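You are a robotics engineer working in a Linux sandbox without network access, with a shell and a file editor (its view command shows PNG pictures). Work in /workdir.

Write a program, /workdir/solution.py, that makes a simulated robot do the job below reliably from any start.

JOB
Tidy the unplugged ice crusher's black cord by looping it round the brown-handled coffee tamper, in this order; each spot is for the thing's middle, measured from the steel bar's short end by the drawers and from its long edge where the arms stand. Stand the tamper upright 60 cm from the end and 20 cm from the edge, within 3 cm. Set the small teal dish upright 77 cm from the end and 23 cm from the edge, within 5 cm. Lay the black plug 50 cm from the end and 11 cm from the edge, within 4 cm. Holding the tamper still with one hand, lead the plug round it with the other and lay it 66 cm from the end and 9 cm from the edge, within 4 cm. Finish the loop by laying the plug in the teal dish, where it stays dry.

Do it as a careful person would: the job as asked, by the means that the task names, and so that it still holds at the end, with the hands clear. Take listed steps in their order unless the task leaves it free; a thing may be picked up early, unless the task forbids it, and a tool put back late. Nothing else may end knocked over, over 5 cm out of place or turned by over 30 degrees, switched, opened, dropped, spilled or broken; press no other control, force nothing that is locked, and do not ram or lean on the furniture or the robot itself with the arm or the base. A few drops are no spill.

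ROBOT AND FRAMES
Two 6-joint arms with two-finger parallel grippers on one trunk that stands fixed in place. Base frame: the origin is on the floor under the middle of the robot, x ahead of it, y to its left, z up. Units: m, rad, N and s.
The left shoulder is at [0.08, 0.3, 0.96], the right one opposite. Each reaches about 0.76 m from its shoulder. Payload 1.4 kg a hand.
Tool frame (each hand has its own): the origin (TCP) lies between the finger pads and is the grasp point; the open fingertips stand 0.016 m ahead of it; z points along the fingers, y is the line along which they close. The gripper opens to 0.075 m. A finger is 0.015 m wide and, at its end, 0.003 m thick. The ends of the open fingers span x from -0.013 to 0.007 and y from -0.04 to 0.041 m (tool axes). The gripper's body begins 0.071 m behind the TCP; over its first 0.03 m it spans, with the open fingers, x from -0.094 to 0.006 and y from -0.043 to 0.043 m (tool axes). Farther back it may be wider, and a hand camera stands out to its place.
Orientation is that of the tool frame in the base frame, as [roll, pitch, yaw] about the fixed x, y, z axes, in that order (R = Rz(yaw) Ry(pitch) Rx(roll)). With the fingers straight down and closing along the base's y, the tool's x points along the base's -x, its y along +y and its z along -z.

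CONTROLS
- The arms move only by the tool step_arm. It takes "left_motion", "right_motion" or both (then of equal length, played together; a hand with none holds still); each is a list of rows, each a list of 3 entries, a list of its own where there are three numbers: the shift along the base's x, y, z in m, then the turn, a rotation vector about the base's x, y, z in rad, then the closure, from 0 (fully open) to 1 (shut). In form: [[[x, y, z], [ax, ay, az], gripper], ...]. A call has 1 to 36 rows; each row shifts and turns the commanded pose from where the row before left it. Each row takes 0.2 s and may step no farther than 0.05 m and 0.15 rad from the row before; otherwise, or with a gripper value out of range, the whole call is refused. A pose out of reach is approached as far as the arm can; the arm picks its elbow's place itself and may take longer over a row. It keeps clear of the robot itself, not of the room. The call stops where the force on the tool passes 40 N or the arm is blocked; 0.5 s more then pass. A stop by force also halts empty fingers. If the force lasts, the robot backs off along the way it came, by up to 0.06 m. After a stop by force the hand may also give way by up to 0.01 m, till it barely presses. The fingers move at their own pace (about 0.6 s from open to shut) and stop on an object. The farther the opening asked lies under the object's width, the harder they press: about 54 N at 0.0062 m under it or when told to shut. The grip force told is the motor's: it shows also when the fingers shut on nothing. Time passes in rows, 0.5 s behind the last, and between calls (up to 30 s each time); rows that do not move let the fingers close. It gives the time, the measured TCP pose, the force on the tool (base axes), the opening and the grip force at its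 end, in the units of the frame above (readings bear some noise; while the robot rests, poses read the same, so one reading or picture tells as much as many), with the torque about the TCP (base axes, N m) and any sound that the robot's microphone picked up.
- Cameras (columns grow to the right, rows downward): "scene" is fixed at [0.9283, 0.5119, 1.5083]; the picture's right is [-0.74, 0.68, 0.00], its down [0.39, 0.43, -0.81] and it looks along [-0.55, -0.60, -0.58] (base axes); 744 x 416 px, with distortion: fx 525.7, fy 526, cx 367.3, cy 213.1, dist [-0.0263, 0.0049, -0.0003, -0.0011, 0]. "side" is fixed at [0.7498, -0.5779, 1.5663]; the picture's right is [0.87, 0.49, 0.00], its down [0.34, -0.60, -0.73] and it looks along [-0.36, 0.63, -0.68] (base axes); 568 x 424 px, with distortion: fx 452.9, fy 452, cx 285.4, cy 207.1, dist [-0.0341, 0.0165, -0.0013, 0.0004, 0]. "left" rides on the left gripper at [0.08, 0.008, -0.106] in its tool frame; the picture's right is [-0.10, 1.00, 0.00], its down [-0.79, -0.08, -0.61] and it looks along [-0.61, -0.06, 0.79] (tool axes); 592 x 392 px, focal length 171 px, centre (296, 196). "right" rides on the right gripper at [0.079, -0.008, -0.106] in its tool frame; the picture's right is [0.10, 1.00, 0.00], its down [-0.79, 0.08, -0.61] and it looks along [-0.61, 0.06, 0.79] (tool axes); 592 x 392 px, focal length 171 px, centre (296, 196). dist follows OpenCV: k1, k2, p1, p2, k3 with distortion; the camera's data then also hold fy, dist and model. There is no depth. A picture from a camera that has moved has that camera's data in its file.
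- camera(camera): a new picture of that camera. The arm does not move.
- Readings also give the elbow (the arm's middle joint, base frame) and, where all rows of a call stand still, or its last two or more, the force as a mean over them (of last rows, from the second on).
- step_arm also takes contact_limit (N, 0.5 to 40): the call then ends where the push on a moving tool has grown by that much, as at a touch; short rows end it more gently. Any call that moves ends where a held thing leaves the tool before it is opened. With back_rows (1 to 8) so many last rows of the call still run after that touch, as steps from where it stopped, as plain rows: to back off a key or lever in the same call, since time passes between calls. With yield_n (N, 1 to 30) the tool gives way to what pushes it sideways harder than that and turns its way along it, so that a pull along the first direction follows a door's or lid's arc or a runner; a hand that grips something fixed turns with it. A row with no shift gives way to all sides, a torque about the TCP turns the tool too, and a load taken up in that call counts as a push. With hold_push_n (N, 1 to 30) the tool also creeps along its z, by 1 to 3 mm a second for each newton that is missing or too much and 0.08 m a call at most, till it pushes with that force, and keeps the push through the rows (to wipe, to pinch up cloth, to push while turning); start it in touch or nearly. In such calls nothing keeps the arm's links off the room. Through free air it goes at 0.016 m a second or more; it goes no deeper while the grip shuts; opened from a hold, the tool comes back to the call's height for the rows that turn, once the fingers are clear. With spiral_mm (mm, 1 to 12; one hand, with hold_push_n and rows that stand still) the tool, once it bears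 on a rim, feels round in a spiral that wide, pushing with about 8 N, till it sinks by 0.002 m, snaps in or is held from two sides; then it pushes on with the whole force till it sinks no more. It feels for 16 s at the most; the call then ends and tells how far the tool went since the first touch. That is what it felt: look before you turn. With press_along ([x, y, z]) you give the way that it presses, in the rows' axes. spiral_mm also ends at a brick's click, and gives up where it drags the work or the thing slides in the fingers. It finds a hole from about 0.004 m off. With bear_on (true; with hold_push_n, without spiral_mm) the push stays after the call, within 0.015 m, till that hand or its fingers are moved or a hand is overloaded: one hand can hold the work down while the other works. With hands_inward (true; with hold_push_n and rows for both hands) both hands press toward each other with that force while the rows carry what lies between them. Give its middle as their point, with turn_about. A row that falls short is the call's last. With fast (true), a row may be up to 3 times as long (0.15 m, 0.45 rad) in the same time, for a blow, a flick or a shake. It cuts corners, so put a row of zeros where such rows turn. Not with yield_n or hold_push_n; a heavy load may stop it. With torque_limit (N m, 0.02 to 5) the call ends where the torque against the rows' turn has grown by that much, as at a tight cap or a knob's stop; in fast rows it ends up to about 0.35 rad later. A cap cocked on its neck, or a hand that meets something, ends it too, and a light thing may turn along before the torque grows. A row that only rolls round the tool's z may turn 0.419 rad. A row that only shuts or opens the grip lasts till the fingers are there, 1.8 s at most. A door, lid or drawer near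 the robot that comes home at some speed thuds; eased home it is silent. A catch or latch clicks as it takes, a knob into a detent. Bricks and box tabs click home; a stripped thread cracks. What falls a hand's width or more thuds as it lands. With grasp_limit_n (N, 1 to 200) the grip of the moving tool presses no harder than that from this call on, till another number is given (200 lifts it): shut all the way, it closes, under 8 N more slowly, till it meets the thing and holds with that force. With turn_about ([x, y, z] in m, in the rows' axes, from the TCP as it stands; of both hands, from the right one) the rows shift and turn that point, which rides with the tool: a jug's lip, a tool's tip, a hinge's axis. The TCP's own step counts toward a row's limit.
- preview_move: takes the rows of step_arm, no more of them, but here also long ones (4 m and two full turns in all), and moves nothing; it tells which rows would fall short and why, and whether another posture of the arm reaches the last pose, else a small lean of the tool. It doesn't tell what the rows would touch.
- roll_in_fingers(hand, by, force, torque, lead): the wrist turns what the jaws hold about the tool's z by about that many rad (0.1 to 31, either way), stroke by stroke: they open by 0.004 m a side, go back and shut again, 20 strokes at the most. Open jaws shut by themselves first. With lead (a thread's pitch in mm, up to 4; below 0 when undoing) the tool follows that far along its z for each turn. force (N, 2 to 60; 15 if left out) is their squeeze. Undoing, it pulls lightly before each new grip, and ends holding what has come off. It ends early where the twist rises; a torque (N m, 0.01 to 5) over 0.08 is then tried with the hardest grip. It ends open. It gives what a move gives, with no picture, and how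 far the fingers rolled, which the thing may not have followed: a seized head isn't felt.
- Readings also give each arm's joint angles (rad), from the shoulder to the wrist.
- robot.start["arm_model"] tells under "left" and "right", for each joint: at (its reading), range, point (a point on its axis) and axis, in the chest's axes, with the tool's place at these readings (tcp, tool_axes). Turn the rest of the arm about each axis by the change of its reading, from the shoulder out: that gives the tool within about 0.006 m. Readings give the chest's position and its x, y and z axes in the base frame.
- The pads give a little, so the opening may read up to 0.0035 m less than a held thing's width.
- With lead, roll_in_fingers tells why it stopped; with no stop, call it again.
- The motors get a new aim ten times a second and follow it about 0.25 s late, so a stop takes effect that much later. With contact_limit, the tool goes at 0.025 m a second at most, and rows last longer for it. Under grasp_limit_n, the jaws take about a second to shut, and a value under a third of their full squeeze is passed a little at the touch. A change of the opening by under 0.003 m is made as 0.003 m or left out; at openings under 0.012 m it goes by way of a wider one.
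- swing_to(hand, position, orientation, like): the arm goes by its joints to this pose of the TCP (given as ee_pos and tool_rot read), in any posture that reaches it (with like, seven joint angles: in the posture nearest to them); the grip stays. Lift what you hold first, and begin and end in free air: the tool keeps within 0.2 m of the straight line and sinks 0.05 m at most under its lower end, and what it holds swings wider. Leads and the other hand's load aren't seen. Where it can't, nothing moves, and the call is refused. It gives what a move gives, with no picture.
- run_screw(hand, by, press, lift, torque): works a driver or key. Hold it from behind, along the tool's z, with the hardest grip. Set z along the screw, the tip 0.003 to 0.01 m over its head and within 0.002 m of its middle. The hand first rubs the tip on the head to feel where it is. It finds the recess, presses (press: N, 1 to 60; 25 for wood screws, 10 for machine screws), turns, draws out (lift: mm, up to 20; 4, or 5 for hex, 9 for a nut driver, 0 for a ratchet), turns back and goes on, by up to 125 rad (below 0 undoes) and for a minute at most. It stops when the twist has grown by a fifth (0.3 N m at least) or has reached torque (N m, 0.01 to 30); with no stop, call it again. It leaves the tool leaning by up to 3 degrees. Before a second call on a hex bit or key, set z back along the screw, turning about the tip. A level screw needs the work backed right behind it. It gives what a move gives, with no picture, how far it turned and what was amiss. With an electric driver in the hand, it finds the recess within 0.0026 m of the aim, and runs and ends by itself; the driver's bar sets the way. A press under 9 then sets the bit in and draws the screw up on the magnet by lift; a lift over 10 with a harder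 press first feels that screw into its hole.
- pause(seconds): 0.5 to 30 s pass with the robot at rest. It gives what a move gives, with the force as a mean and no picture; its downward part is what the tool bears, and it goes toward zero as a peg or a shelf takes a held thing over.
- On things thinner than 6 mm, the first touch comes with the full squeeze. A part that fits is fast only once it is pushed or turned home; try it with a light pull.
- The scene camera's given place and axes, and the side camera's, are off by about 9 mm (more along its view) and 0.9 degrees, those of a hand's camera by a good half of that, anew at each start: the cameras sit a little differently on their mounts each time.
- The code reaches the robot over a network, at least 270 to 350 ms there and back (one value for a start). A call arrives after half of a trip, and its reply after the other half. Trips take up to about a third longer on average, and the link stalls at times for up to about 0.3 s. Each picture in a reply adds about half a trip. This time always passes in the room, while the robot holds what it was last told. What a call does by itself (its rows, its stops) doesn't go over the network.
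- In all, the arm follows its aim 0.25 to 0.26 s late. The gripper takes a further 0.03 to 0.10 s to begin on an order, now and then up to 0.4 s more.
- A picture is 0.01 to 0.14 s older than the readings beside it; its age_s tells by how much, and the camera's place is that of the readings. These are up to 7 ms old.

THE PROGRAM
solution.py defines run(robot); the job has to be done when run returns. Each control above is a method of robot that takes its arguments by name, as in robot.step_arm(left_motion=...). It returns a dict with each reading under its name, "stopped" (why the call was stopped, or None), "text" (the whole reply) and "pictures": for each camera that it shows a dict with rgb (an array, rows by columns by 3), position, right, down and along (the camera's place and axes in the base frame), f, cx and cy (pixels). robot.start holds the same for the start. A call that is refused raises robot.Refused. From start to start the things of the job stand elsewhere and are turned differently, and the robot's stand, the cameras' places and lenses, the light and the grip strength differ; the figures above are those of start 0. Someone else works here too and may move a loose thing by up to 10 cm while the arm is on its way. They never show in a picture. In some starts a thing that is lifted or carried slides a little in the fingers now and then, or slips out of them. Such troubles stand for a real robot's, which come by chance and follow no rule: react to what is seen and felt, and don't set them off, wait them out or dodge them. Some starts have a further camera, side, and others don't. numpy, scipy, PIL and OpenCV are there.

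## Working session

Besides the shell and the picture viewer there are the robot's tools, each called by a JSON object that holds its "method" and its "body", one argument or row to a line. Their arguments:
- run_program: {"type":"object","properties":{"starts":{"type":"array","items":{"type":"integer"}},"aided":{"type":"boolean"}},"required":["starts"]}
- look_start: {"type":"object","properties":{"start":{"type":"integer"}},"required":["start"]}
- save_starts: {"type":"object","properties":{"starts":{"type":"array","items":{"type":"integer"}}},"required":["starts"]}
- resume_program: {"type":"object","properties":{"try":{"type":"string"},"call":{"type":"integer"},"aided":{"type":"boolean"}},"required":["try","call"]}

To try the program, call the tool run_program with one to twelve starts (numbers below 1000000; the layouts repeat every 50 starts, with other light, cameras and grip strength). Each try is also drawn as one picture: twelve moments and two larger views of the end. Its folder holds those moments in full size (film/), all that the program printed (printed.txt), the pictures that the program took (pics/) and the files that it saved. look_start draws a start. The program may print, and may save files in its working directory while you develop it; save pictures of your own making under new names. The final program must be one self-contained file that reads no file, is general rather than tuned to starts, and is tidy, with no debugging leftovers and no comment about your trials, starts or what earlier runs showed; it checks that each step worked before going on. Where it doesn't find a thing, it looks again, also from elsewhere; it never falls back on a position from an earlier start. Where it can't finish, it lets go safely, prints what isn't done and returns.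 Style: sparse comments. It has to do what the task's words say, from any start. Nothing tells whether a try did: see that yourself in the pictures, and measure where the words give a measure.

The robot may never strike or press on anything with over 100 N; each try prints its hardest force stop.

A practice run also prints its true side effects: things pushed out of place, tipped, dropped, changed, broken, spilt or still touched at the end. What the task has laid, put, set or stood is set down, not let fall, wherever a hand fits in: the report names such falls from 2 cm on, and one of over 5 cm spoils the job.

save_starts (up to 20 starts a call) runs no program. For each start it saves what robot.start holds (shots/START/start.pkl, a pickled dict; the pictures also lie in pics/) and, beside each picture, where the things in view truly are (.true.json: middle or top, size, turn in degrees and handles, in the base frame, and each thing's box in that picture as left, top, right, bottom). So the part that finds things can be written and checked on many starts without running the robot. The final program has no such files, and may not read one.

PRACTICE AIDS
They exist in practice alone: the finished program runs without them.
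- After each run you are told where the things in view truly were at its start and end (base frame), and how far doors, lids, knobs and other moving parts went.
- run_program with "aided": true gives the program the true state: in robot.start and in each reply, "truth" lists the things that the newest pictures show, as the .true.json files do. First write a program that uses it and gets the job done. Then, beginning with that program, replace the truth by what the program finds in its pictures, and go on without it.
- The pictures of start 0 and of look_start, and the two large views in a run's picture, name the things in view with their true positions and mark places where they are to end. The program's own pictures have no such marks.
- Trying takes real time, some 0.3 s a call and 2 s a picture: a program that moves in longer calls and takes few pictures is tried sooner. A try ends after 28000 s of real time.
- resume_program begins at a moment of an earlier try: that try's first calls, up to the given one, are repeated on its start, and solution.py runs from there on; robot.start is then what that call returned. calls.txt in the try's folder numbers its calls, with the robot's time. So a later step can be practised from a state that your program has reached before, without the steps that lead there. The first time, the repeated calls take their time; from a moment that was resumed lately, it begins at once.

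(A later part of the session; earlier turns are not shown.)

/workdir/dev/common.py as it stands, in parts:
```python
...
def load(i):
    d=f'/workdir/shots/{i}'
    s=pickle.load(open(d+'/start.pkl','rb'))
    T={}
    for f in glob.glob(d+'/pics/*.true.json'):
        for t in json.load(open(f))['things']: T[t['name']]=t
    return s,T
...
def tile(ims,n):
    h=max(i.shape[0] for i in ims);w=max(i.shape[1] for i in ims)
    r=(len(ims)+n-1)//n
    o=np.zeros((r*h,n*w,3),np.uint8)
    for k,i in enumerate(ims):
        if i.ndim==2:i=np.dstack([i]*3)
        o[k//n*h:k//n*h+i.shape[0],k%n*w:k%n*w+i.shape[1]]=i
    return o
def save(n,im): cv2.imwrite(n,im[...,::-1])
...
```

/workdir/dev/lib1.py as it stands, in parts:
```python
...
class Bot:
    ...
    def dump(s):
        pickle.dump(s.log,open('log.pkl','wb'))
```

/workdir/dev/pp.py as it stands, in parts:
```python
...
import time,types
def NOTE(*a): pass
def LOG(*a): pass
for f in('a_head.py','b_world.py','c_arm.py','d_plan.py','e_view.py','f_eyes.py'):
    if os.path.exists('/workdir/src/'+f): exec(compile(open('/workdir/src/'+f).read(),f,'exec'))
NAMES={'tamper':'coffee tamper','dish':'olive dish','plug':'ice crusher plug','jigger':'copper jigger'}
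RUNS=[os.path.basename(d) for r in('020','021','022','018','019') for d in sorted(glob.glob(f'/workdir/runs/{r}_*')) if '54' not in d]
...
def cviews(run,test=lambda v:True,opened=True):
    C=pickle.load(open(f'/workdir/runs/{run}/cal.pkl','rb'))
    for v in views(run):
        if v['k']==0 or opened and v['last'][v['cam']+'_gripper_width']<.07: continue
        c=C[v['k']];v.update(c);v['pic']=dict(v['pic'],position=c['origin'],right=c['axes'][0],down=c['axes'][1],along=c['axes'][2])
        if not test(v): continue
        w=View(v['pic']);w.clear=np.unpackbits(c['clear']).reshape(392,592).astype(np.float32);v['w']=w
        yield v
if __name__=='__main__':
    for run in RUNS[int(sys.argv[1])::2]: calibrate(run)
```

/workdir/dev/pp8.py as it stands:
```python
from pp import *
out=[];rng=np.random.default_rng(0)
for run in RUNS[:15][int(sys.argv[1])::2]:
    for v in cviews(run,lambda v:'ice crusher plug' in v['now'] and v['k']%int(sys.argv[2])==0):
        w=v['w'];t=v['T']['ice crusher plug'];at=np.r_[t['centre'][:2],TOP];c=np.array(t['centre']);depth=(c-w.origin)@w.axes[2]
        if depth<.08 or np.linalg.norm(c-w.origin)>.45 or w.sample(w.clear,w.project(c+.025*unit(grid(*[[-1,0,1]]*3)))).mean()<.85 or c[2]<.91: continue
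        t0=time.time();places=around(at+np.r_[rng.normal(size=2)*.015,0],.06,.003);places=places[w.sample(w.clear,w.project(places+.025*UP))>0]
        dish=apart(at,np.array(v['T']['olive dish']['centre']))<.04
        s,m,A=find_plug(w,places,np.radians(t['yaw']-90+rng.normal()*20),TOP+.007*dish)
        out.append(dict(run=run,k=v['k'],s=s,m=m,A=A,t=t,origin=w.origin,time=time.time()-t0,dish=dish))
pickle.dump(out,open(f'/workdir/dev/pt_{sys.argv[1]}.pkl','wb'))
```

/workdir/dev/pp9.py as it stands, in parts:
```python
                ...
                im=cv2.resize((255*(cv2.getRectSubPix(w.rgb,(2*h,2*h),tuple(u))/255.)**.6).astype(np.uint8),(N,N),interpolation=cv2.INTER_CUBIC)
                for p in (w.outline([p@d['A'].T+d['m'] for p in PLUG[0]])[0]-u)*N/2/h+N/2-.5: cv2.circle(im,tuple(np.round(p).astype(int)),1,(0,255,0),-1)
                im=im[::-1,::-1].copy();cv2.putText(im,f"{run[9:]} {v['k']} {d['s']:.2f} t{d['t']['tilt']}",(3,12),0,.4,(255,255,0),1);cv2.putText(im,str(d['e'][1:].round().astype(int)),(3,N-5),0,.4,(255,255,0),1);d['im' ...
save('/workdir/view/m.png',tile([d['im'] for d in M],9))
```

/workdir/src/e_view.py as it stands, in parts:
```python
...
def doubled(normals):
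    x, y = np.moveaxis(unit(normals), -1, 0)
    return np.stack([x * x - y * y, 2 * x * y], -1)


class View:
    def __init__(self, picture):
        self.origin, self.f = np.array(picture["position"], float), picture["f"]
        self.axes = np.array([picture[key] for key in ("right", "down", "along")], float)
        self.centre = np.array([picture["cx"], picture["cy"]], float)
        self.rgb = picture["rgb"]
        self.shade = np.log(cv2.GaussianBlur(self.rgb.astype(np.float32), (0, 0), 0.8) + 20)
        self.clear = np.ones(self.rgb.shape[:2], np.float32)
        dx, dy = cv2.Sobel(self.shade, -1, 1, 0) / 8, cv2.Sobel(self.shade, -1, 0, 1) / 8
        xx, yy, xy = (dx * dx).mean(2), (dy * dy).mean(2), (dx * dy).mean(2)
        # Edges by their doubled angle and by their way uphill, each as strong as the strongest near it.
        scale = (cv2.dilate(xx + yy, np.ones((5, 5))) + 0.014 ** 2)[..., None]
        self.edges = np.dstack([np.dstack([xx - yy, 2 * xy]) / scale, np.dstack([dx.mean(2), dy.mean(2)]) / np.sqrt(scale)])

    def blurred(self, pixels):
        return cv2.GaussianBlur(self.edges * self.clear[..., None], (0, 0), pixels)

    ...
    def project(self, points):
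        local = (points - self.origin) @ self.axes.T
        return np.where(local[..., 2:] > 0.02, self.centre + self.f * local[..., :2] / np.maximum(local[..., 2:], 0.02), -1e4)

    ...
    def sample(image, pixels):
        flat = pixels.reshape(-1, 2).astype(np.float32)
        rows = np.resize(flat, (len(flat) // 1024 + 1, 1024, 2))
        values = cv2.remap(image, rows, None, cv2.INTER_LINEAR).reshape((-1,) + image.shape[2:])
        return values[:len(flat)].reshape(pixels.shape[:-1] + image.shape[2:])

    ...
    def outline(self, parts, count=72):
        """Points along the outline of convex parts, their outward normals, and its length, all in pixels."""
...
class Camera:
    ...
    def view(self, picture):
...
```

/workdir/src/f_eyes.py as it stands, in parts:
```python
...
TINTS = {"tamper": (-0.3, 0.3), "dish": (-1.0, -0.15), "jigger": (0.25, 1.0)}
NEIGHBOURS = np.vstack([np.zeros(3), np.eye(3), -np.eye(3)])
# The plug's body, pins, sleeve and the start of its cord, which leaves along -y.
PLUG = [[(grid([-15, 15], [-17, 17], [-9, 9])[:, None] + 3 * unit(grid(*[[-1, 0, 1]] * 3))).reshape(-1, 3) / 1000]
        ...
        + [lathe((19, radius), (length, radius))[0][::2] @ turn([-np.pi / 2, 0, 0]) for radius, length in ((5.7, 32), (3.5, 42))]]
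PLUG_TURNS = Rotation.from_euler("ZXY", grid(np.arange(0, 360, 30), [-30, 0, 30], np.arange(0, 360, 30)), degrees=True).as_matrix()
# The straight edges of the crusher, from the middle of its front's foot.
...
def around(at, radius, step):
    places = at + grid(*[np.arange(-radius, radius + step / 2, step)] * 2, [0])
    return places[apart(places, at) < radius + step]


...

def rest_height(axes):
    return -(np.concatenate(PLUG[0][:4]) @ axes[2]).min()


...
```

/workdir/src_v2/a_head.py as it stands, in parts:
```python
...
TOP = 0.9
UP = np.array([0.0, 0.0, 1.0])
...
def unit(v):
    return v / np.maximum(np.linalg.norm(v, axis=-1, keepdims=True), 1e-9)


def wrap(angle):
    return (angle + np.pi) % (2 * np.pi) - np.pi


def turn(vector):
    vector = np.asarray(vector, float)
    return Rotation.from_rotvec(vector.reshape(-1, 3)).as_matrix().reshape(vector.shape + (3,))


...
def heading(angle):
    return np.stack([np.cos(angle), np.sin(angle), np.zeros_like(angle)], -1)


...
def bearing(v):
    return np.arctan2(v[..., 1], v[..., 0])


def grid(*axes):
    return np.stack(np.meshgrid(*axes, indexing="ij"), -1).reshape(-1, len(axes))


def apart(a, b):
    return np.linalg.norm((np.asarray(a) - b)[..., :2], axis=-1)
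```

View /workdir/view/m.png

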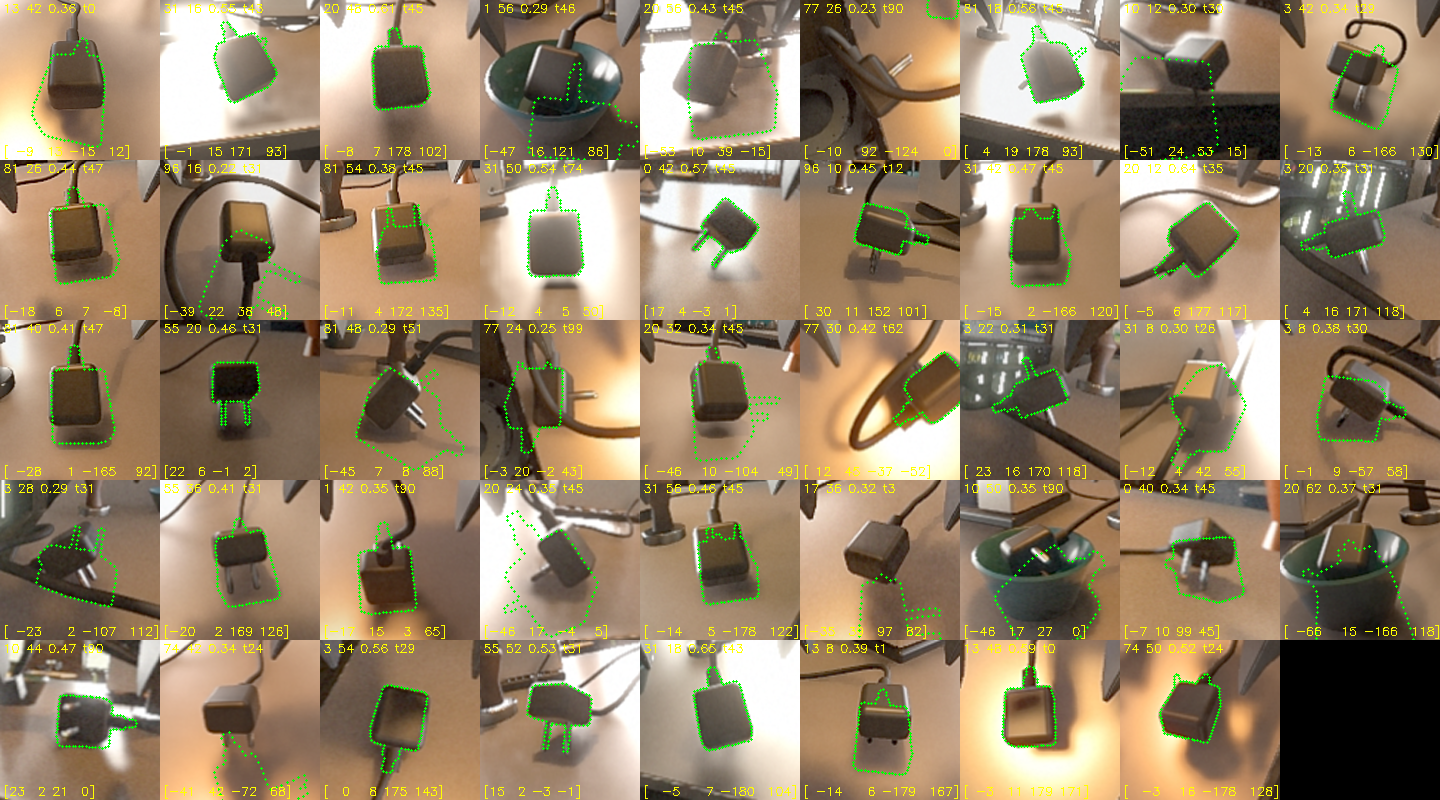

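```bash
cd /workdir; python3 - <<'E'
s=open('src/e_view.py').read()
s=s.replace('''        dx, dy = cv2.Sobel(self.shade, -1, 1, 0) / 8, cv2.Sobel(self.shade, -1, 0, 1) / 8
''','''        detail = self.shade - 0.8 * cv2.GaussianBlur(self.shade, (0, 0), 3)
        dx, dy = cv2.Sobel(detail, -1, 1, 0) / 8, cv2.Sobel(detail, -1, 0, 1) / 8
''')
s=s.replace('''        self.edges = np.dstack([np.dstack([xx - yy, 2 * xy]) / scale, np.dstack([dx.mean(2), dy.mean(2)]) / np.sqrt(scale)])
''','''        uphill = np.dstack([dx.mean(2), dy.mean(2)])
        self.edges = np.dstack([xx - yy, 2 * xy, uphill * np.linalg.norm(uphill, axis=2, keepdims=True)]) / scale
''')
open('src/e_view.py','w').write(s)
s=open('src/f_eyes.py').read()
a=s.index("# The plug's body");b=s.index('PLUG_TURNS')
s=s[:a]+'''PLUG_BOX, PLUG_BEVEL = np.array([0.015, 0.017, 0.009]), 0.003
'''+s[b:]
s=s.replace("NEIGHBOURS = np.vstack([np.zeros(3), np.eye(3), -np.eye(3)])\n","")
a=s.index('def rest_height')
s=s[:a]+'''class PlugModel:
    """The plug as rods: its body's bevelled edges, its pins, and the sleeve and cord that leave along -y."""

    def __init__(self):
        rods = []
        for along in range(3):
            for signs in grid([-1, 1], [-1, 1]):
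                faces = np.delete(np.eye(3), along, 0) * signs[:, None]
                rods.append((faces.sum(0) * PLUG_BOX, np.eye(3)[along], PLUG_BOX[along] + 0.001, PLUG_BEVEL, faces, 4, 1, 1))
        for side in (-1, 1):
            faces = np.zeros((2, 3))
            rods += [((x, 0, -0.022), side * UP, 0.009, 0.002, faces, 3, 0.7, 0.3) for x in (-0.0095, 0.0095)]
            rods += [((0, y, 0), (0, side, 0), 0.006, radius, faces, 2, 1, 1) for y, radius in ((-0.026, 0.0057), (-0.038, 0.0035))]
        points = [(middle + np.multiply(along, half * (2 * k + 1 - count) / count), along, radius, faces, weight * 2 * half / count, dark)
                  for middle, along, half, radius, faces, count, weight, dark in rods for k in range(count)]
        self.points, self.along, self.radii, self.faces, self.weights, self.dark = map(np.array, zip(*points))
        self.body = self.faces.any((1, 2))

    @staticmethod
    def height(axes):
        """The height of its middle when it rests in these attitudes."""
        up = axes[..., 2, :]
        return np.maximum(np.abs(up) @ PLUG_BOX + PLUG_BEVEL, 0.031 * up[..., 2] + 0.0105 * np.abs(up[..., 0]))

    def template(self, view, middles, axes):
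        """Pixels on its edges in these poses, what the picture should show there, and their weights."""
        rays = unit(self.points - np.einsum("hij,hi->hj", axes, view.origin - middles)[:, None])
        normals = np.cross(self.along, rays)
        seen = np.linalg.norm(normals, axis=-1)
        outward = self.faces.sum(1)
        normals *= np.where((normals * outward).sum(-1) < 0, -1, 1)[..., None] / np.maximum(seen, 1e-6)[..., None]
        facing = (np.einsum("nfk,hnk->hnf", self.faces, rays) < 0).sum(-1)
        points = self.points + np.where((facing == 2)[..., None], 0.7 * outward, normals) * self.radii[:, None]
        ends = (np.array([-1, 1])[:, None, None, None] * (PLUG_BOX + 0.002) - points) / np.where(rays == 0, 1e-9, rays)
        enters, leaves = ends.min(0).max(-1), ends.max(0).min(-1)
        shown = np.where(self.body, facing == 1, enters > leaves) * 1.0
        inner = np.where(self.body, 0.3 * (facing == 2), 0.6 * ((enters < leaves) & (enters > 0)))
        placed = middles[:, None] + points @ axes.transpose(0, 2, 1)
        pixels = view.project(placed)
        across = unit((view.project(placed + 0.001 * self.along @ axes.transpose(0, 2, 1)) - pixels)[..., ::-1] * [-1, 1])
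        across *= np.sign((across * (view.project(placed + 0.001 * normals @ axes.transpose(0, 2, 1)) - pixels)).sum(-1))[..., None]
        dark, weights = (0.5 * shown * self.dark)[..., None], self.weights * seen * (shown + inner)
        weights /= weights.sum(1, keepdims=True) ** 0.8 * 0.2 ** 0.2
        return pixels - 0.7 * dark * across, np.concatenate([(1 - dark) * doubled(across), dark * across], -1) * weights[..., None]


PLUG = PlugModel()


def find_plug(view, places, twist=None, floor=TOP):
    """The best fit of the plug near these places: its score, its middle and its axes."""
    centres = places + (floor + 0.025 - TOP) * UP
    scale = view.scale(centres.mean(0))
    soft = view.blurred(np.clip(0.0016 * scale, 0.8, 2.5))
    sight = unit(centres - view.origin)
    side = unit(np.cross(sight, view.axes[1]))
    ring = heading(np.radians(np.arange(0, 360, 20)))[:, :2] @ np.stack([side, np.cross(sight, side)], 1)
    rim = view.project(centres[:, None] + 0.021 * ring)
    blobs = (view.sample(view.blurred(0.004 * scale), rim)[..., 2:] * unit(rim - rim.mean(1, keepdims=True))).sum((1, 2))
    sight *= np.linalg.norm(centres.mean(0) - view.origin)

    def likely(middles, axes):
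        gap = (middles[:, 2] - PLUG.height(axes) - floor) / 0.003
        odds = -0.015 * np.log1p(gap ** 2) - 0.004 * np.minimum(gap, 0) ** 2 + 0.04 * np.minimum(axes[:, 2, 2], 0.3)
        return odds if twist is None else odds - 0.012 * np.minimum(wrap(bearing(-axes[..., 1]) - twist) ** 2 / 0.3, 4)

    options, best = [], blobs.max()
    while len(options) < 3 and blobs.max() >= best - 0.4 * abs(best):
        k = blobs.argmax()
        blobs[np.linalg.norm(sight - sight[k], axis=1) < 0.022] = -np.inf
        ray = centres[k] - view.origin
        stretch = np.clip((floor + PLUG.height(PLUG_TURNS) - view.origin[2]) / min(ray[2], -0.01), 0.85, 1.15)
        middles = view.origin + stretch[:, None] * ray
        pixels, features = PLUG.template(view, middles, PLUG_TURNS)
        shifts = grid(*[np.linspace(-0.009, 0.009, 7)] * 2) @ np.array([side[k], np.cross(unit(ray), side[k])])
        moves = view.project(centres[k] + shifts) - view.project(centres[k])
        fits = np.einsum("hsnk,hnk->hs", view.sample(soft, pixels[:, None] + moves[:, None]), features)
        options.append((fits.max(1) + likely(middles, PLUG_TURNS), middles + stretch[:, None] * shifts[fits.argmax(1)], PLUG_TURNS))
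    scores, middles, axes = map(np.concatenate, zip(*options))
    rng, sharp = np.random.default_rng(0), view.blurred(0.5)
    for keep, spread, edges in ((32, 1.0, soft), (20, 0.7, soft), (10, 0.5, sharp), (4, 0.25, sharp)):
        order = np.argsort(-scores)[:keep]
        middles, axes = middles[order], axes[order]
        for _ in range(5):
            steps = spread * rng.normal(size=(keep, 30, 7)) * (rng.random((keep, 30, 7)) < 0.5) * (np.arange(30) > 0)[:, None]
            tried = (middles[:, None] + 0.0015 * steps[..., :3] + 0.04 * steps[..., 3:4] * (middles - view.origin)[:, None]).reshape(-1, 3)
            turned = (turn(0.15 * steps[..., 4:]) @ axes[:, None]).reshape(-1, 3, 3)
            pixels, features = PLUG.template(view, tried, turned)
            fits = (view.sample(edges, pixels) * features).sum((1, 2)) + likely(tried, turned)
            pick = fits.reshape(keep, 30).argmax(1) + 30 * np.arange(keep)
            scores, middles, axes = fits[pick], tried[pick], turned[pick]
    return scores.max(), middles[scores.argmax()], axes[scores.argmax()]
'''
open('src/f_eyes.py','w').write(s)
s=open('dev/pp9.py').read()
s=s.replace("w.outline([p@d['A'].T+d['m'] for p in PLUG[0]])[0]","(lambda p,f:p[0][abs(f[0]).sum(1)>0])(*PLUG.template(w,d['m'][None],d['A'][None]))")
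open('dev/pp9.py','w').write(s)
E
cd dev; export OMP_NUM_THREADS=1; time (python3 pp8.py 0 2 & python3 pp8.py 1 2; wait); python3 pp9.py
```

```text
163 time 0.5082806853428941
near 95 bad 54
[[  0.18 -61.8    1.25 -45.61 -59.56]
 [  0.23 -23.49   2.98 -11.59  -8.18]
 [  0.33   0.94   6.82   0.84   1.9 ]
 [  0.46  12.2   29.82  16.28  25.4 ]
 [  0.52  44.18  86.81 118.75  63.07]]
far 68 bad 35
[[  0.21 -30.59   0.48 -49.19 -42.95]
 [  0.27 -14.66   2.74 -19.48 -10.85]
 [  0.33   3.88   6.17  -4.17   8.76]
 [  0.43  10.54  11.78  15.31  41.25]
 [  0.51  32.5   50.   145.22  83.54]]
real	0m53.382s
user	1m29.037s
sys	0m2.512s
```

View /workdir/view/m.png

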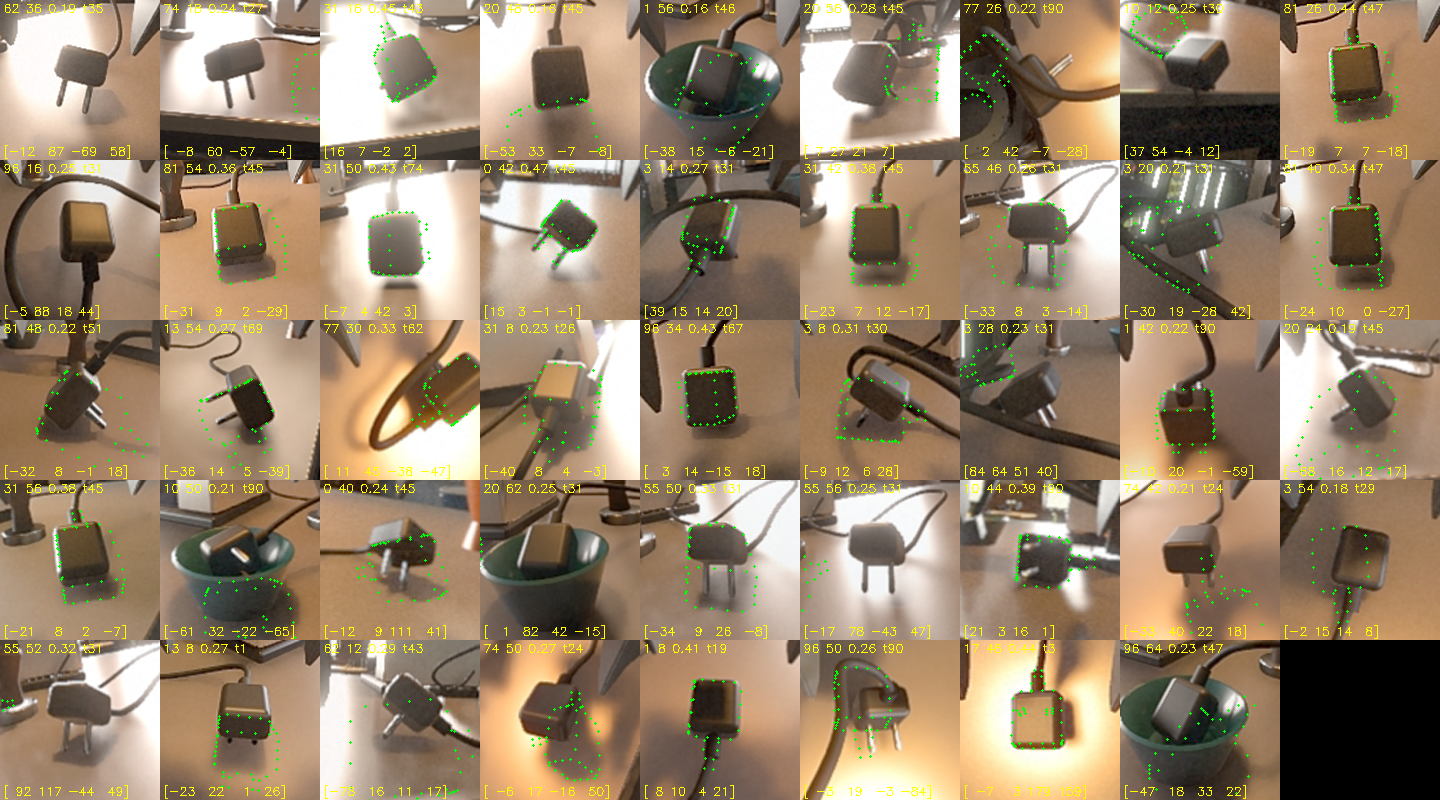

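```bash
cd /workdir/dev; cat > pr1.py <<'E'
from pp import *
# reference poses of the plug from the truth
ALL=Rotation.random(150000,random_state=0).as_matrix()
def tcost(t,A):
    ext=np.abs(A[:,2])@[.036,.04,.043];yaw=wrap(bearing(A[:,:,0])-np.radians(t['yaw']))*(np.abs(A[:,2,0])<.85)
    return ((np.degrees(np.arccos(np.clip(A[:,2,2],-1,1)))-t['tilt'])/3)**2+((ext-np.ptp(t['foot_top_z']))/.0015)**2+(yaw/.07)**2
out=[];rng=np.random.default_rng(0)
for run in RUNS[:15][int(sys.argv[1])::2]:
    for v in cviews(run,lambda v:'ice crusher plug' in v['now']):
        w=v['w'];t=v['T']['ice crusher plug'];c=np.array(t['centre']);depth=(c-w.origin)@w.axes[2]
        if depth<.08 or np.linalg.norm(c-w.origin)>.5 or w.sample(w.clear,w.project(c+.025*unit(grid(*[[-1,0,1]]*3)))).mean()<.85 or c[2]<.91: continue
        cost=tcost(t,ALL);A=ALL[np.argsort(cost)[:60]];off=np.zeros((60,3));soft=w.blurred(2);sharp=w.blurred(.5)
        for it in range(24):
            sp=.9**it;B=(turn(rng.normal(size=(len(A),20,3))*.06*sp*(np.arange(20)>0)[:,None])@A[:,None]).reshape(-1,3,3);o=(off[:,None]+rng.normal(size=(len(A),20,3))*.003*sp*(np.arange(20)>0)[:,None]).reshape(-1,3)
            p,f=PLUG.template(w,c+.0095*B[:,:,2]+o,B);raw=(w.sample(soft if it<12 else sharp,p)*f).sum((1,2));s=raw-.005*tcost(t,B)-.004*((o/.003)**2).sum(1)
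            k=s.reshape(-1,20).argmax(1)+20*np.arange(len(A));k=k[np.argsort(-s[k])][:max(6,int(60*.88**it))];A,off=B[k],o[k]
        out.append(dict(run=run,k=v['k'],tag=v['tag'],s=raw[k[0]],m=c+.0095*A[0,:,2]+off[0],off=off[0],A=A[0],t=t,pic=v['pic'],clear=v['clear'],dish=apart(c,np.array(v['T']['olive dish']['centre']))<.04,T=v['T']))
pickle.dump(out,open(f'/workdir/dev/pref_{sys.argv[1]}.pkl','wb'))
E
cat > prc.py <<'E'
from pp import *
np.set_printoptions(suppress=True,linewidth=150)
def refs():
    return [d for i in '01' for d in pickle.load(open(f'/workdir/dev/pref_{i}.pkl','rb'))]
def mk(d):
    w=View(d['pic']);w.clear=np.unpackbits(d['clear']).reshape(392,592).astype(np.float32);return w
def show(d,w,m,A,txt,txt2='',N=160,half=.06):
    c=np.array(d['t']['centre']);u=w.project(c);h=int(half*w.scale(c))
    im=cv2.resize((255*(cv2.getRectSubPix(w.rgb,(2*h,2*h),tuple(u))/255.)**.6).astype(np.uint8),(N,N),interpolation=cv2.INTER_CUBIC)
    p,f=PLUG.template(w,m[None],A[None])
    for q,g in zip((p[0]-u)*N/2/h+N/2-.5,f[0]):
        if abs(g).sum()>0: cv2.circle(im,tuple(np.round(q*16).astype(int)),16,(0,255,0) if abs(g[2:]).sum()>0 else (0,200,255),-1,cv2.LINE_AA,4)
    im=im[::-1,::-1].copy();cv2.putText(im,f"{d['run'][9:]} {d['k']} {txt}",(3,12),0,.4,(255,255,0),1);cv2.putText(im,txt2,(3,N-5),0,.4,(255,255,0),1);return im
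if __name__=='__main__':
    D=refs();print(len(D),np.percentile([d['s'] for d in D],[2,10,50,90]).round(2))
    D=[d for d in D if np.linalg.norm(d['m']-d['pic']['position'])<.2]
    save('/workdir/view/m.png',tile([show(d,mk(d),d['m'],d['A'],f"{d['s']:.2f}",str((d['off']*1000).round()),250,.045) for d in D[::len(D)//18][:18]],6))
E
export OMP_NUM_THREADS=1; time (python3 pr1.py 0 & python3 pr1.py 1; wait); python3 prc.py
```

```text
311 [0.18 0.25 0.35 0.47]
real	1m28.683s
user	2m28.950s
sys	0m1.078s
```

View /workdir/view/m.png

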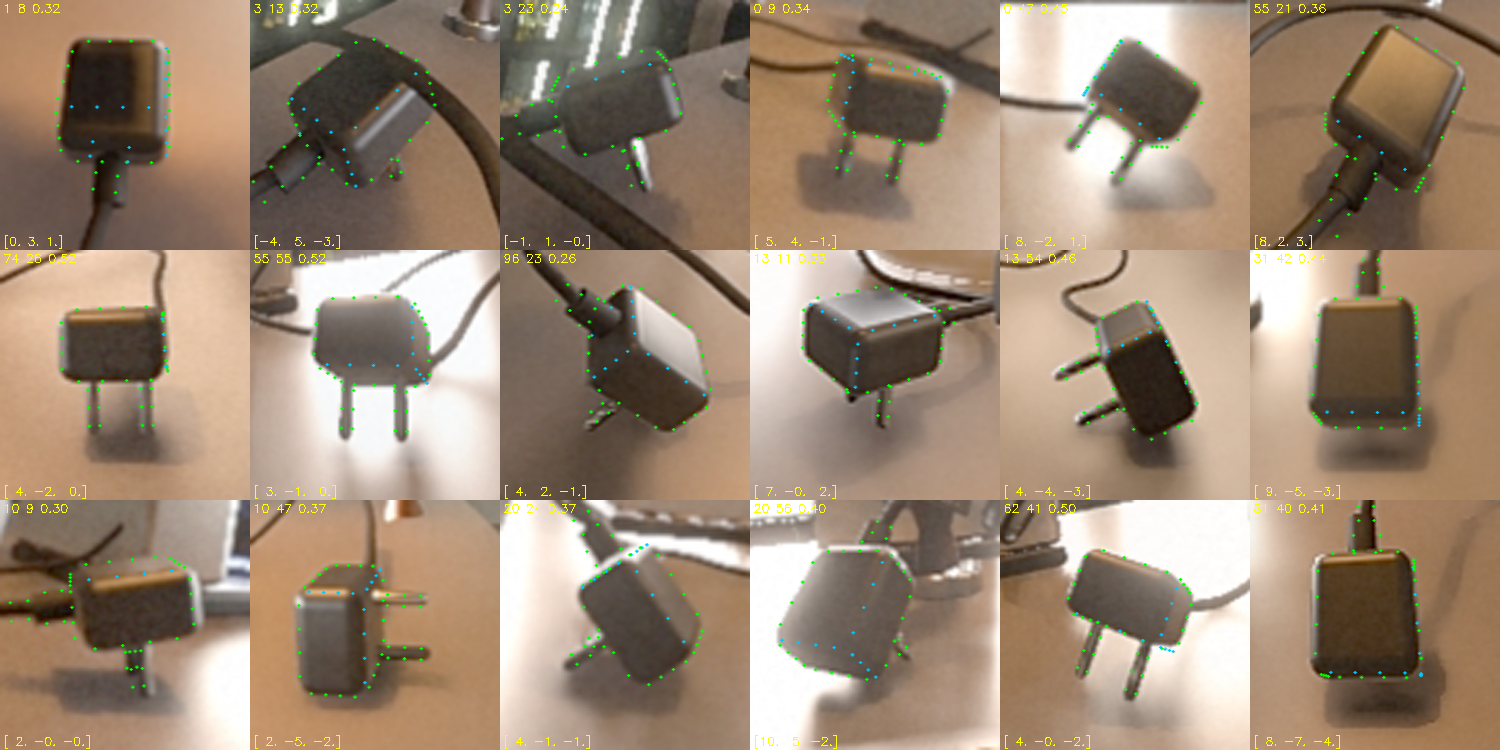

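```bash
cd /workdir/dev; cat > pr2.py <<'E'
from prc import *
import pp,inspect
D=[d for d in refs() if np.linalg.norm(d['m']-d['pic']['position'])<.22 and d['s']>.3 and not d['dish']][::2]
W=[mk(d) for d in D]
for w in W: w.sharp=w.blurred(.6)
src=open('/workdir/src/f_eyes.py').read();src=src[src.index('class PlugModel'):src.index('PLUG = PlugModel()')]
def model(x):
    bx,by,bz,bev,pr,px,sr,sl,er,dz,pl=x;g=dict(vars(pp));g['PLUG_BOX']=np.array([bx-bev,by-bev,bz-bev])/1000;g['PLUG_BEVEL']=bev/1000
    s=src.replace("(x, 0, -0.022), side * UP, 0.009, 0.002",f"(x, 0, {-(bz+pl/2)/1000}), side * UP, {pl/2000}, {pr/1000}").replace("(-0.0095, 0.0095)",f"({-px/1000},{px/1000})").replace("((-0.026, 0.0057), (-0.038, 0.0035))",f"(({-(by+sl/2)/1000},{sr/1000}),({-(by+sl+6)/1000},.0035))").replace("0.7 * dark",f"{er}*dark").replace("weights.sum(1, keepdims=True) ** 0.8 * 0.2 ** 0.2","weights.sum(1, keepdims=True)")
    exec(s,g);return g['PlugModel']()
x=np.array([18,20,12,3,2,9.5,5.7,12,.7,9.5,19]);rng=np.random.default_rng(0)
for d in D: d['off']=d['off']*.5
def posefit(M,x,n):
    for d,w in zip(D,W):
        c=np.array(d['t']['centre'])+[.002,0,0]
        for it in range(n):
            z=(np.arange(60)>0)[:,None]*.85**it;B=turn(rng.normal(size=(60,3))*.04*z)@d['A'];o=d['off']+rng.normal(size=(60,3))*.0012*z
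            p,f=M.template(w,c+x[9]/1000*B[:,:,2]+o,B);s=(w.sample(w.sharp,p)*f).sum((1,2))-.02*((o/.003)**2).sum(1);k=s.argmax();d['A'],d['off']=B[k],o[k]
def f(x):
    M=model(x);t=0
    for d,w in zip(D,W):
        p,ff=M.template(w,(np.array(d['t']['centre'])+[.002,0,0]+x[9]/1000*d['A'][:,2]+d['off'])[None],d['A'][None]);t+=(w.sample(w.sharp,p)*ff).sum()
    return -t/len(D)
for it in range(6):
    posefit(model(x),x,8)
    for k in (0,1,2,3,4,5,6,9):
        c=[x+np.eye(11)[k]*s for s in (0,-.8,-.4,-.2,.2,.4,.8)];x=min(c,key=f)
    print(x.round(1),round(f(x),3),(np.mean([d['off']@unit(d['m']-d['pic']['position']) for d in D])*1000).round(1))
E
OMP_NUM_THREADS=1 python3 pr2.py
```

```text
[17.8 19.8 12.   3.   2.   9.5  5.5 12.   0.7  9.5 19. ] -0.374 2.0
[17.6 19.8 12.   3.   2.   9.5  5.3 12.   0.7  9.5 19. ] -0.382 1.6
[17.6 19.8 11.8  3.   2.   9.5  5.3 12.   0.7  9.5 19. ] -0.386 1.3
[17.6 19.8 11.8  3.   2.   9.5  5.3 12.   0.7  9.5 19. ] -0.389 1.1
[17.6 19.8 11.8  3.   2.   9.5  5.3 12.   0.7  9.5 19. ] -0.39 1.0
[17.6 19.8 11.8  3.   2.   9.5  5.3 12.   0.7  9.5 19. ] -0.39 0.9
```

```bash
cd /workdir; python3 - <<'E'
s=open('src/f_eyes.py').read()
s=s.replace("np.array([0.015, 0.017, 0.009]), 0.003","np.array([0.0143, 0.0164, 0.0086]), 0.003")
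s=s.replace("((-0.026, 0.0057), (-0.038, 0.0035))","((-0.027, 0.0052), (-0.04, 0.0035))")
a=s.index('    rim = view.project(centres');b=s.index('    sight *= ')
s=s[:a]+'''    spokes = view.project(centres[:, None, None] + np.linspace(0.012, 0.028, 7)[:, None, None] * ring[:, None])
    blobs = (view.sample(soft, spokes)[..., 2:] * unit(spokes[:, -1:] - spokes[:, :1])).sum(-1).max(1)
    blobs = np.sqrt(np.maximum(blobs, 0)).mean(1)
'''+s[b:]
a=s.index('    options, best = ');b=s.index('    scores, middles, axes = map')
s=s[:a]+'''    options, best = [], blobs.max()
    while len(options) < 4 and blobs.max() >= 0.7 * best:
        k = blobs.argmax()
        blobs[np.linalg.norm(sight - sight[k], axis=1) < 0.016] = -1
        pixels, features = PLUG.template(view, np.tile(centres[k], (len(PLUG_TURNS), 1)), PLUG_TURNS)
        rays = centres[k] - view.origin + grid(*[np.linspace(-0.009, 0.009, 7)] * 2) @ ring[k, [0, 5]]
        stretch = np.clip((floor + PLUG.height(PLUG_TURNS)[:, None] - view.origin[2]) / np.minimum(rays[:, 2], -0.01), 0.7, 1.5)
        pixels = view.project(view.origin + rays)[:, None] + (pixels - view.project(centres[k]))[:, None] / stretch[..., None, None]
        fits = np.einsum("hsnk,hnk->hs", view.sample(soft, pixels), features)
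        pick = fits.argmax(1)
        middles = view.origin + stretch[np.arange(len(pick)), pick, None] * rays[pick]
        options.append((fits.max(1) + likely(middles, PLUG_TURNS), middles, PLUG_TURNS))
'''+s[b:]
s=s.replace("ring = heading(np.radians(np.arange(0, 360, 20)))[:, :2] @","ring = heading(np.radians(np.arange(0, 360, 18)))[:, :2] @")
open('src/f_eyes.py','w').write(s)
E
cd dev; cat > pr3.py <<'E'
from prc import *
from multiprocessing import Pool
def one(i):
    d=D[i];rng=np.random.default_rng(i);w=mk(d);t=d['t'];at=np.r_[t['centre'][:2],TOP];t0=time.time()
    places=around(at+np.r_[rng.normal(size=2)*.015,0],.06,.003);places=places[w.sample(w.clear,w.project(places+.025*UP))>0]
    s,m,A=find_plug(w,places,bearing(-d['A'][:,1])+rng.normal()*.35,TOP+.007*d['dish']);t0=time.time()-t0
    ref=np.array(t['centre'])+.0095*d['A'][:,2];ray=unit(ref-w.origin);e=m-ref
    raw=lambda m,A:(lambda p,f:(w.sample(w.blurred(.5),p)*f).sum())(*PLUG.template(w,m[None],A[None]))
    ang=lambda k:np.degrees(np.arccos(np.clip(A[:,k]@d['A'][:,k],-1,1)))
    return dict(s=s,m=m,A=A,e=np.array([s,e@ray*1000,np.linalg.norm(e-ray*(e@ray))*1000,ang(1),min(ang(0),180-ang(0))]),gain=raw(m,A)-raw(d['m'],d['A']),time=t0,dist=np.linalg.norm(ref-w.origin))
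D=refs()[int(sys.argv[1])::int(sys.argv[2])]
R=Pool(2).map(one,range(len(D)))
for r in R: r['bad']=max(abs(r['e'][1:])/[14+12*(r['dist']>.25),12,35,35])
print(len(D),'time',np.mean([r['time'] for r in R]).round(2))
for near in(1,0):
    X=[r for r in R if (r['dist']<.25)==near];print('near' if near else 'far',len(X),'bad',sum(r['bad']>1 for r in X),'of which search',sum(r['bad']>1 and r['gain']<0 for r in X));print(np.percentile([r['e'] for r in X],[5,16,50,84,95],axis=0).round(2).T)
M=sorted([(r['dist'],i) for i,r in enumerate(R) if r['bad']>1])[:36]
save('/workdir/view/m.png',tile([show(D[i],mk(D[i]),R[i]['m'],R[i]['A'],f"{R[i]['s']:.2f} {R[i]['gain']:+.2f}",str(R[i]['e'][1:].round().astype(int))) for _,i in M],9))
E
export OMP_NUM_THREADS=1; python3 pr3.py 0 2
```

```text
156 time 0.64
near 100 bad 24 of which search 2
[[  0.27   0.31   0.41   0.49   0.52]
 [-11.81  -2.36   2.6    8.49  12.46]
 [  0.71   1.16   3.07   5.84  12.74]
 [  0.6    1.26   4.41  17.87  60.53]
 [  0.51   1.14   4.44  36.25  70.03]]
far 56 bad 20 of which search 3
[[  0.26   0.29   0.39   0.45   0.48]
 [-21.29  -0.9    5.7   12.47  25.75]
 [  1.22   2.21   3.82   7.27  19.13]
 [  0.77   1.59   4.94  18.75  44.07]
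 [  1.18   1.93   6.84  55.6   73.8 ]]
```

View /workdir/view/m.png

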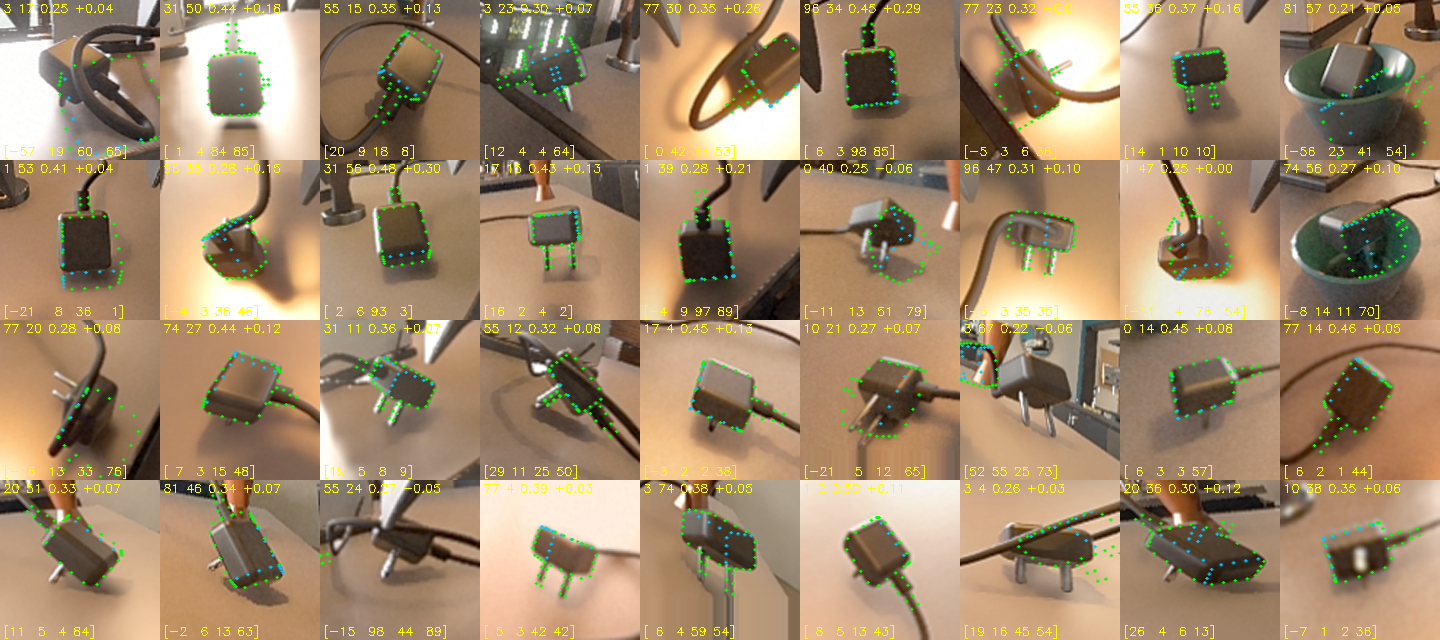

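```bash
cd /workdir/dev; python3 - <<'E'
s=open('pr1.py').read()
s=s.replace("A=ALL[np.argsort(cost)[:60]];off=np.zeros((60,3))","A=ALL[np.argsort(cost)[:200]];off=np.zeros((200,3))").replace("int(60*.88**it)","int(200*.7**it)").replace("(np.abs(A[:,2,0])<.85)","(np.abs(A[:,2,0])<.7)")
open('pr1.py','w').write(s)
s=open('pp.py').read()
s=s.replace("exec(compile(open('/workdir/src/'+f).read(),f,'exec'))","exec(compile(patched(open('/workdir/src/'+f).read()),f,'exec'))").replace("def NOTE","def patched(s):\n    for e in filter(None,os.environ.get('SUB','').split(';;')): s=s.replace(*e.split('=>'))\n    return s\ndef NOTE")
open('pp.py','w').write(s)
s=open('pr3.py').read()
s=s.replace("print(len(D),'time'","""if len(sys.argv)>3:
    E=np.array([r['e'] for r in R]);far=np.array([r['dist']>.25 for r in R]);ok=~np.array([d['dish'] for d in D]);pos=(abs(E[:,1])>14+12*far)|(E[:,2]>12);th=np.percentile(E[ok,0],12)
    print(os.environ.get('SUB','')[-60:].ljust(60),'pos',(pos&ok).sum(),'confident',(pos&ok&(E[:,0]>th)).sum(),round(th,2),'head',((E[:,3]>35)&ok).sum(),'roll',((E[:,4]>35)&ok).sum(),'range',np.percentile(E[~far&ok,1],[16,50,84]).round(1));sys.exit()
print(len(D),'time'""")
open('pr3.py','w').write(s)
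E
export OMP_NUM_THREADS=1; (python3 pr1.py 0 & python3 pr1.py 1; wait)
for S in "" "0.014 ** 2=>0.025 ** 2" "0.014 ** 2=>0.04 ** 2" "0.8 * cv2.Gauss=>0.5 * cv2.Gauss" "** 0.8 * 0.2 ** 0.2=>** 0.6 * 0.2 ** 0.4" "0.5 * shown=>0.3 * shown" "0.3 * (facing == 2)=>0.6 * (facing == 2)" ; do SUB="$S" python3 pr3.py 0 2 q; done
```

```text
                                                             pos 18 confident 11 0.29 head 18 roll 32 range [-2.4  2.7  8.8]
0.014 ** 2=>0.025 ** 2                                       pos 17 confident 9 0.29 head 16 roll 30 range [-0.9  3.4  8.9]
0.014 ** 2=>0.04 ** 2                                        pos 16 confident 11 0.29 head 14 roll 32 range [-1.2  3.6  8.6]
0.8 * cv2.Gauss=>0.5 * cv2.Gauss                             pos 25 confident 14 0.3 head 22 roll 37 range [-3.5  2.1  9.1]
** 0.8 * 0.2 ** 0.2=>** 0.6 * 0.2 ** 0.4                     pos 13 confident 8 0.29 head 13 roll 27 range [-1.1  3.2  9. ]
0.5 * shown=>0.3 * shown                                     pos 16 confident 10 0.3 head 14 roll 29 range [-0.8  3.4  9.1]
0.3 * (facing == 2)=>0.6 * (facing == 2)                     pos 16 confident 10 0.3 head 16 roll 29 range [-2.2  2.2  9.4]
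```

```bash
cd /workdir/dev; export OMP_NUM_THREADS=1; sed -i 's/0.014 \*\* 2/0.022 ** 2/' ../src/e_view.py; sed -i 's/\*\* 0.8 \* 0.2 \*\* 0.2/** 0.6 * 0.2 ** 0.4/; s/0.5 \* shown/0.4 * shown/; s/0.3 \* (facing == 2)/0.45 * (facing == 2)/; s/0.7 \* dark \* across/1.1 * dark * across/' ../src/f_eyes.py
for S in "" "0.8 * cv2.Gauss=>1.0 * cv2.Gauss" "** 0.6 * 0.2 ** 0.4=>** 0.45 * 0.2 ** 0.55" "0.04 * np.minimum(axes[:, 2, 2], 0.3)=>0.06 * np.minimum(axes[:, 2, 2], 0.8)" "3, 0.7, 0.3)=>3, 1.0, 0.0)" "(32, 1.0, soft), (20, 0.7, soft), (10, 0.5, sharp), (4,=>(64, 1.0, soft), (32, 0.7, soft), (20, 0.5, sharp), (6," "-0.015 * np.log1p=>-0.03 * np.log1p" ; do SUB="$S" python3 pr3.py 0 2 q; done
```

```text
                                                             pos 14 confident 8 0.3 head 20 roll 28 range [-1.7  3.2  8.9]
0.8 * cv2.Gauss=>1.0 * cv2.Gauss                             pos 16 confident 10 0.28 head 18 roll 25 range [-2.2  2.5  8.7]
** 0.6 * 0.2 ** 0.4=>** 0.45 * 0.2 ** 0.55                   pos 12 confident 7 0.3 head 18 roll 26 range [-1.5  3.   7.8]
m(axes[:, 2, 2], 0.3)=>0.06 * np.minimum(axes[:, 2, 2], 0.8) pos 11 confident 7 0.33 head 16 roll 25 range [-2.6  1.8  7.7]
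3, 0.7, 0.3)=>3, 1.0, 0.0)                                   pos 10 confident 5 0.31 head 19 roll 26 range [-1.9  2.1  7.6]
(4,=>(64, 1.0, soft), (32, 0.7, soft), (20, 0.5, sharp), (6, pos 13 confident 8 0.3 head 17 roll 27 range [-1.7  2.6  8. ]
-0.015 * np.log1p=>-0.03 * np.log1p                          pos 13 confident 7 0.3 head 16 roll 28 range [-2.   2.5  7.3]
```

```bash
cd /workdir/dev; export OMP_NUM_THREADS=1; sed -i 's/\*\* 0.6 \* 0.2 \*\* 0.4/** 0.5 * 0.2 ** 0.5/; s/0.04 \* np.minimum(axes\[:, 2, 2\], 0.3)/0.05 * (np.minimum(axes[:, 2, 2], 0.7) - 0.7)/; s/3, 0.7, 0.3)/3, 1, 0)/; s/-0.015 \* np.log1p/-0.022 * np.log1p/' ../src/f_eyes.py; sed -i 's/0.8 \* cv2.Gauss/0.9 * cv2.Gauss/' ../src/e_view.py
sed -i 's/if r\[.bad.\]>1\])\[:36\]/if (abs(r["e"][1])>14+12*(r["dist"]>.25) or r["e"][2]>12 or r["e"][3]>40) and not D[i]["dish"]])[:45]/' pr3.py; python3 pr3.py 0 1
```

```text
311 time 0.67
near 201 bad 44 of which search 15
[[ 0.22  0.28  0.39  0.48  0.5 ]
 [-9.03 -2.28  1.91  7.68 12.84]
 [ 0.76  1.31  3.03  6.8  15.14]
 [ 0.5   1.03  3.44 35.01 87.09]
 [ 0.48  0.86  3.06 35.58 86.7 ]]
far 110 bad 30 of which search 8
[[  0.23   0.29   0.37   0.44   0.47]
 [-17.82  -4.86   3.27   9.3   19.32]
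 [  1.01   1.74   3.5    6.93  13.66]
 [  0.46   0.94   3.6   23.72  64.63]
 [  0.68   1.14   3.26  44.33  80.71]]
```

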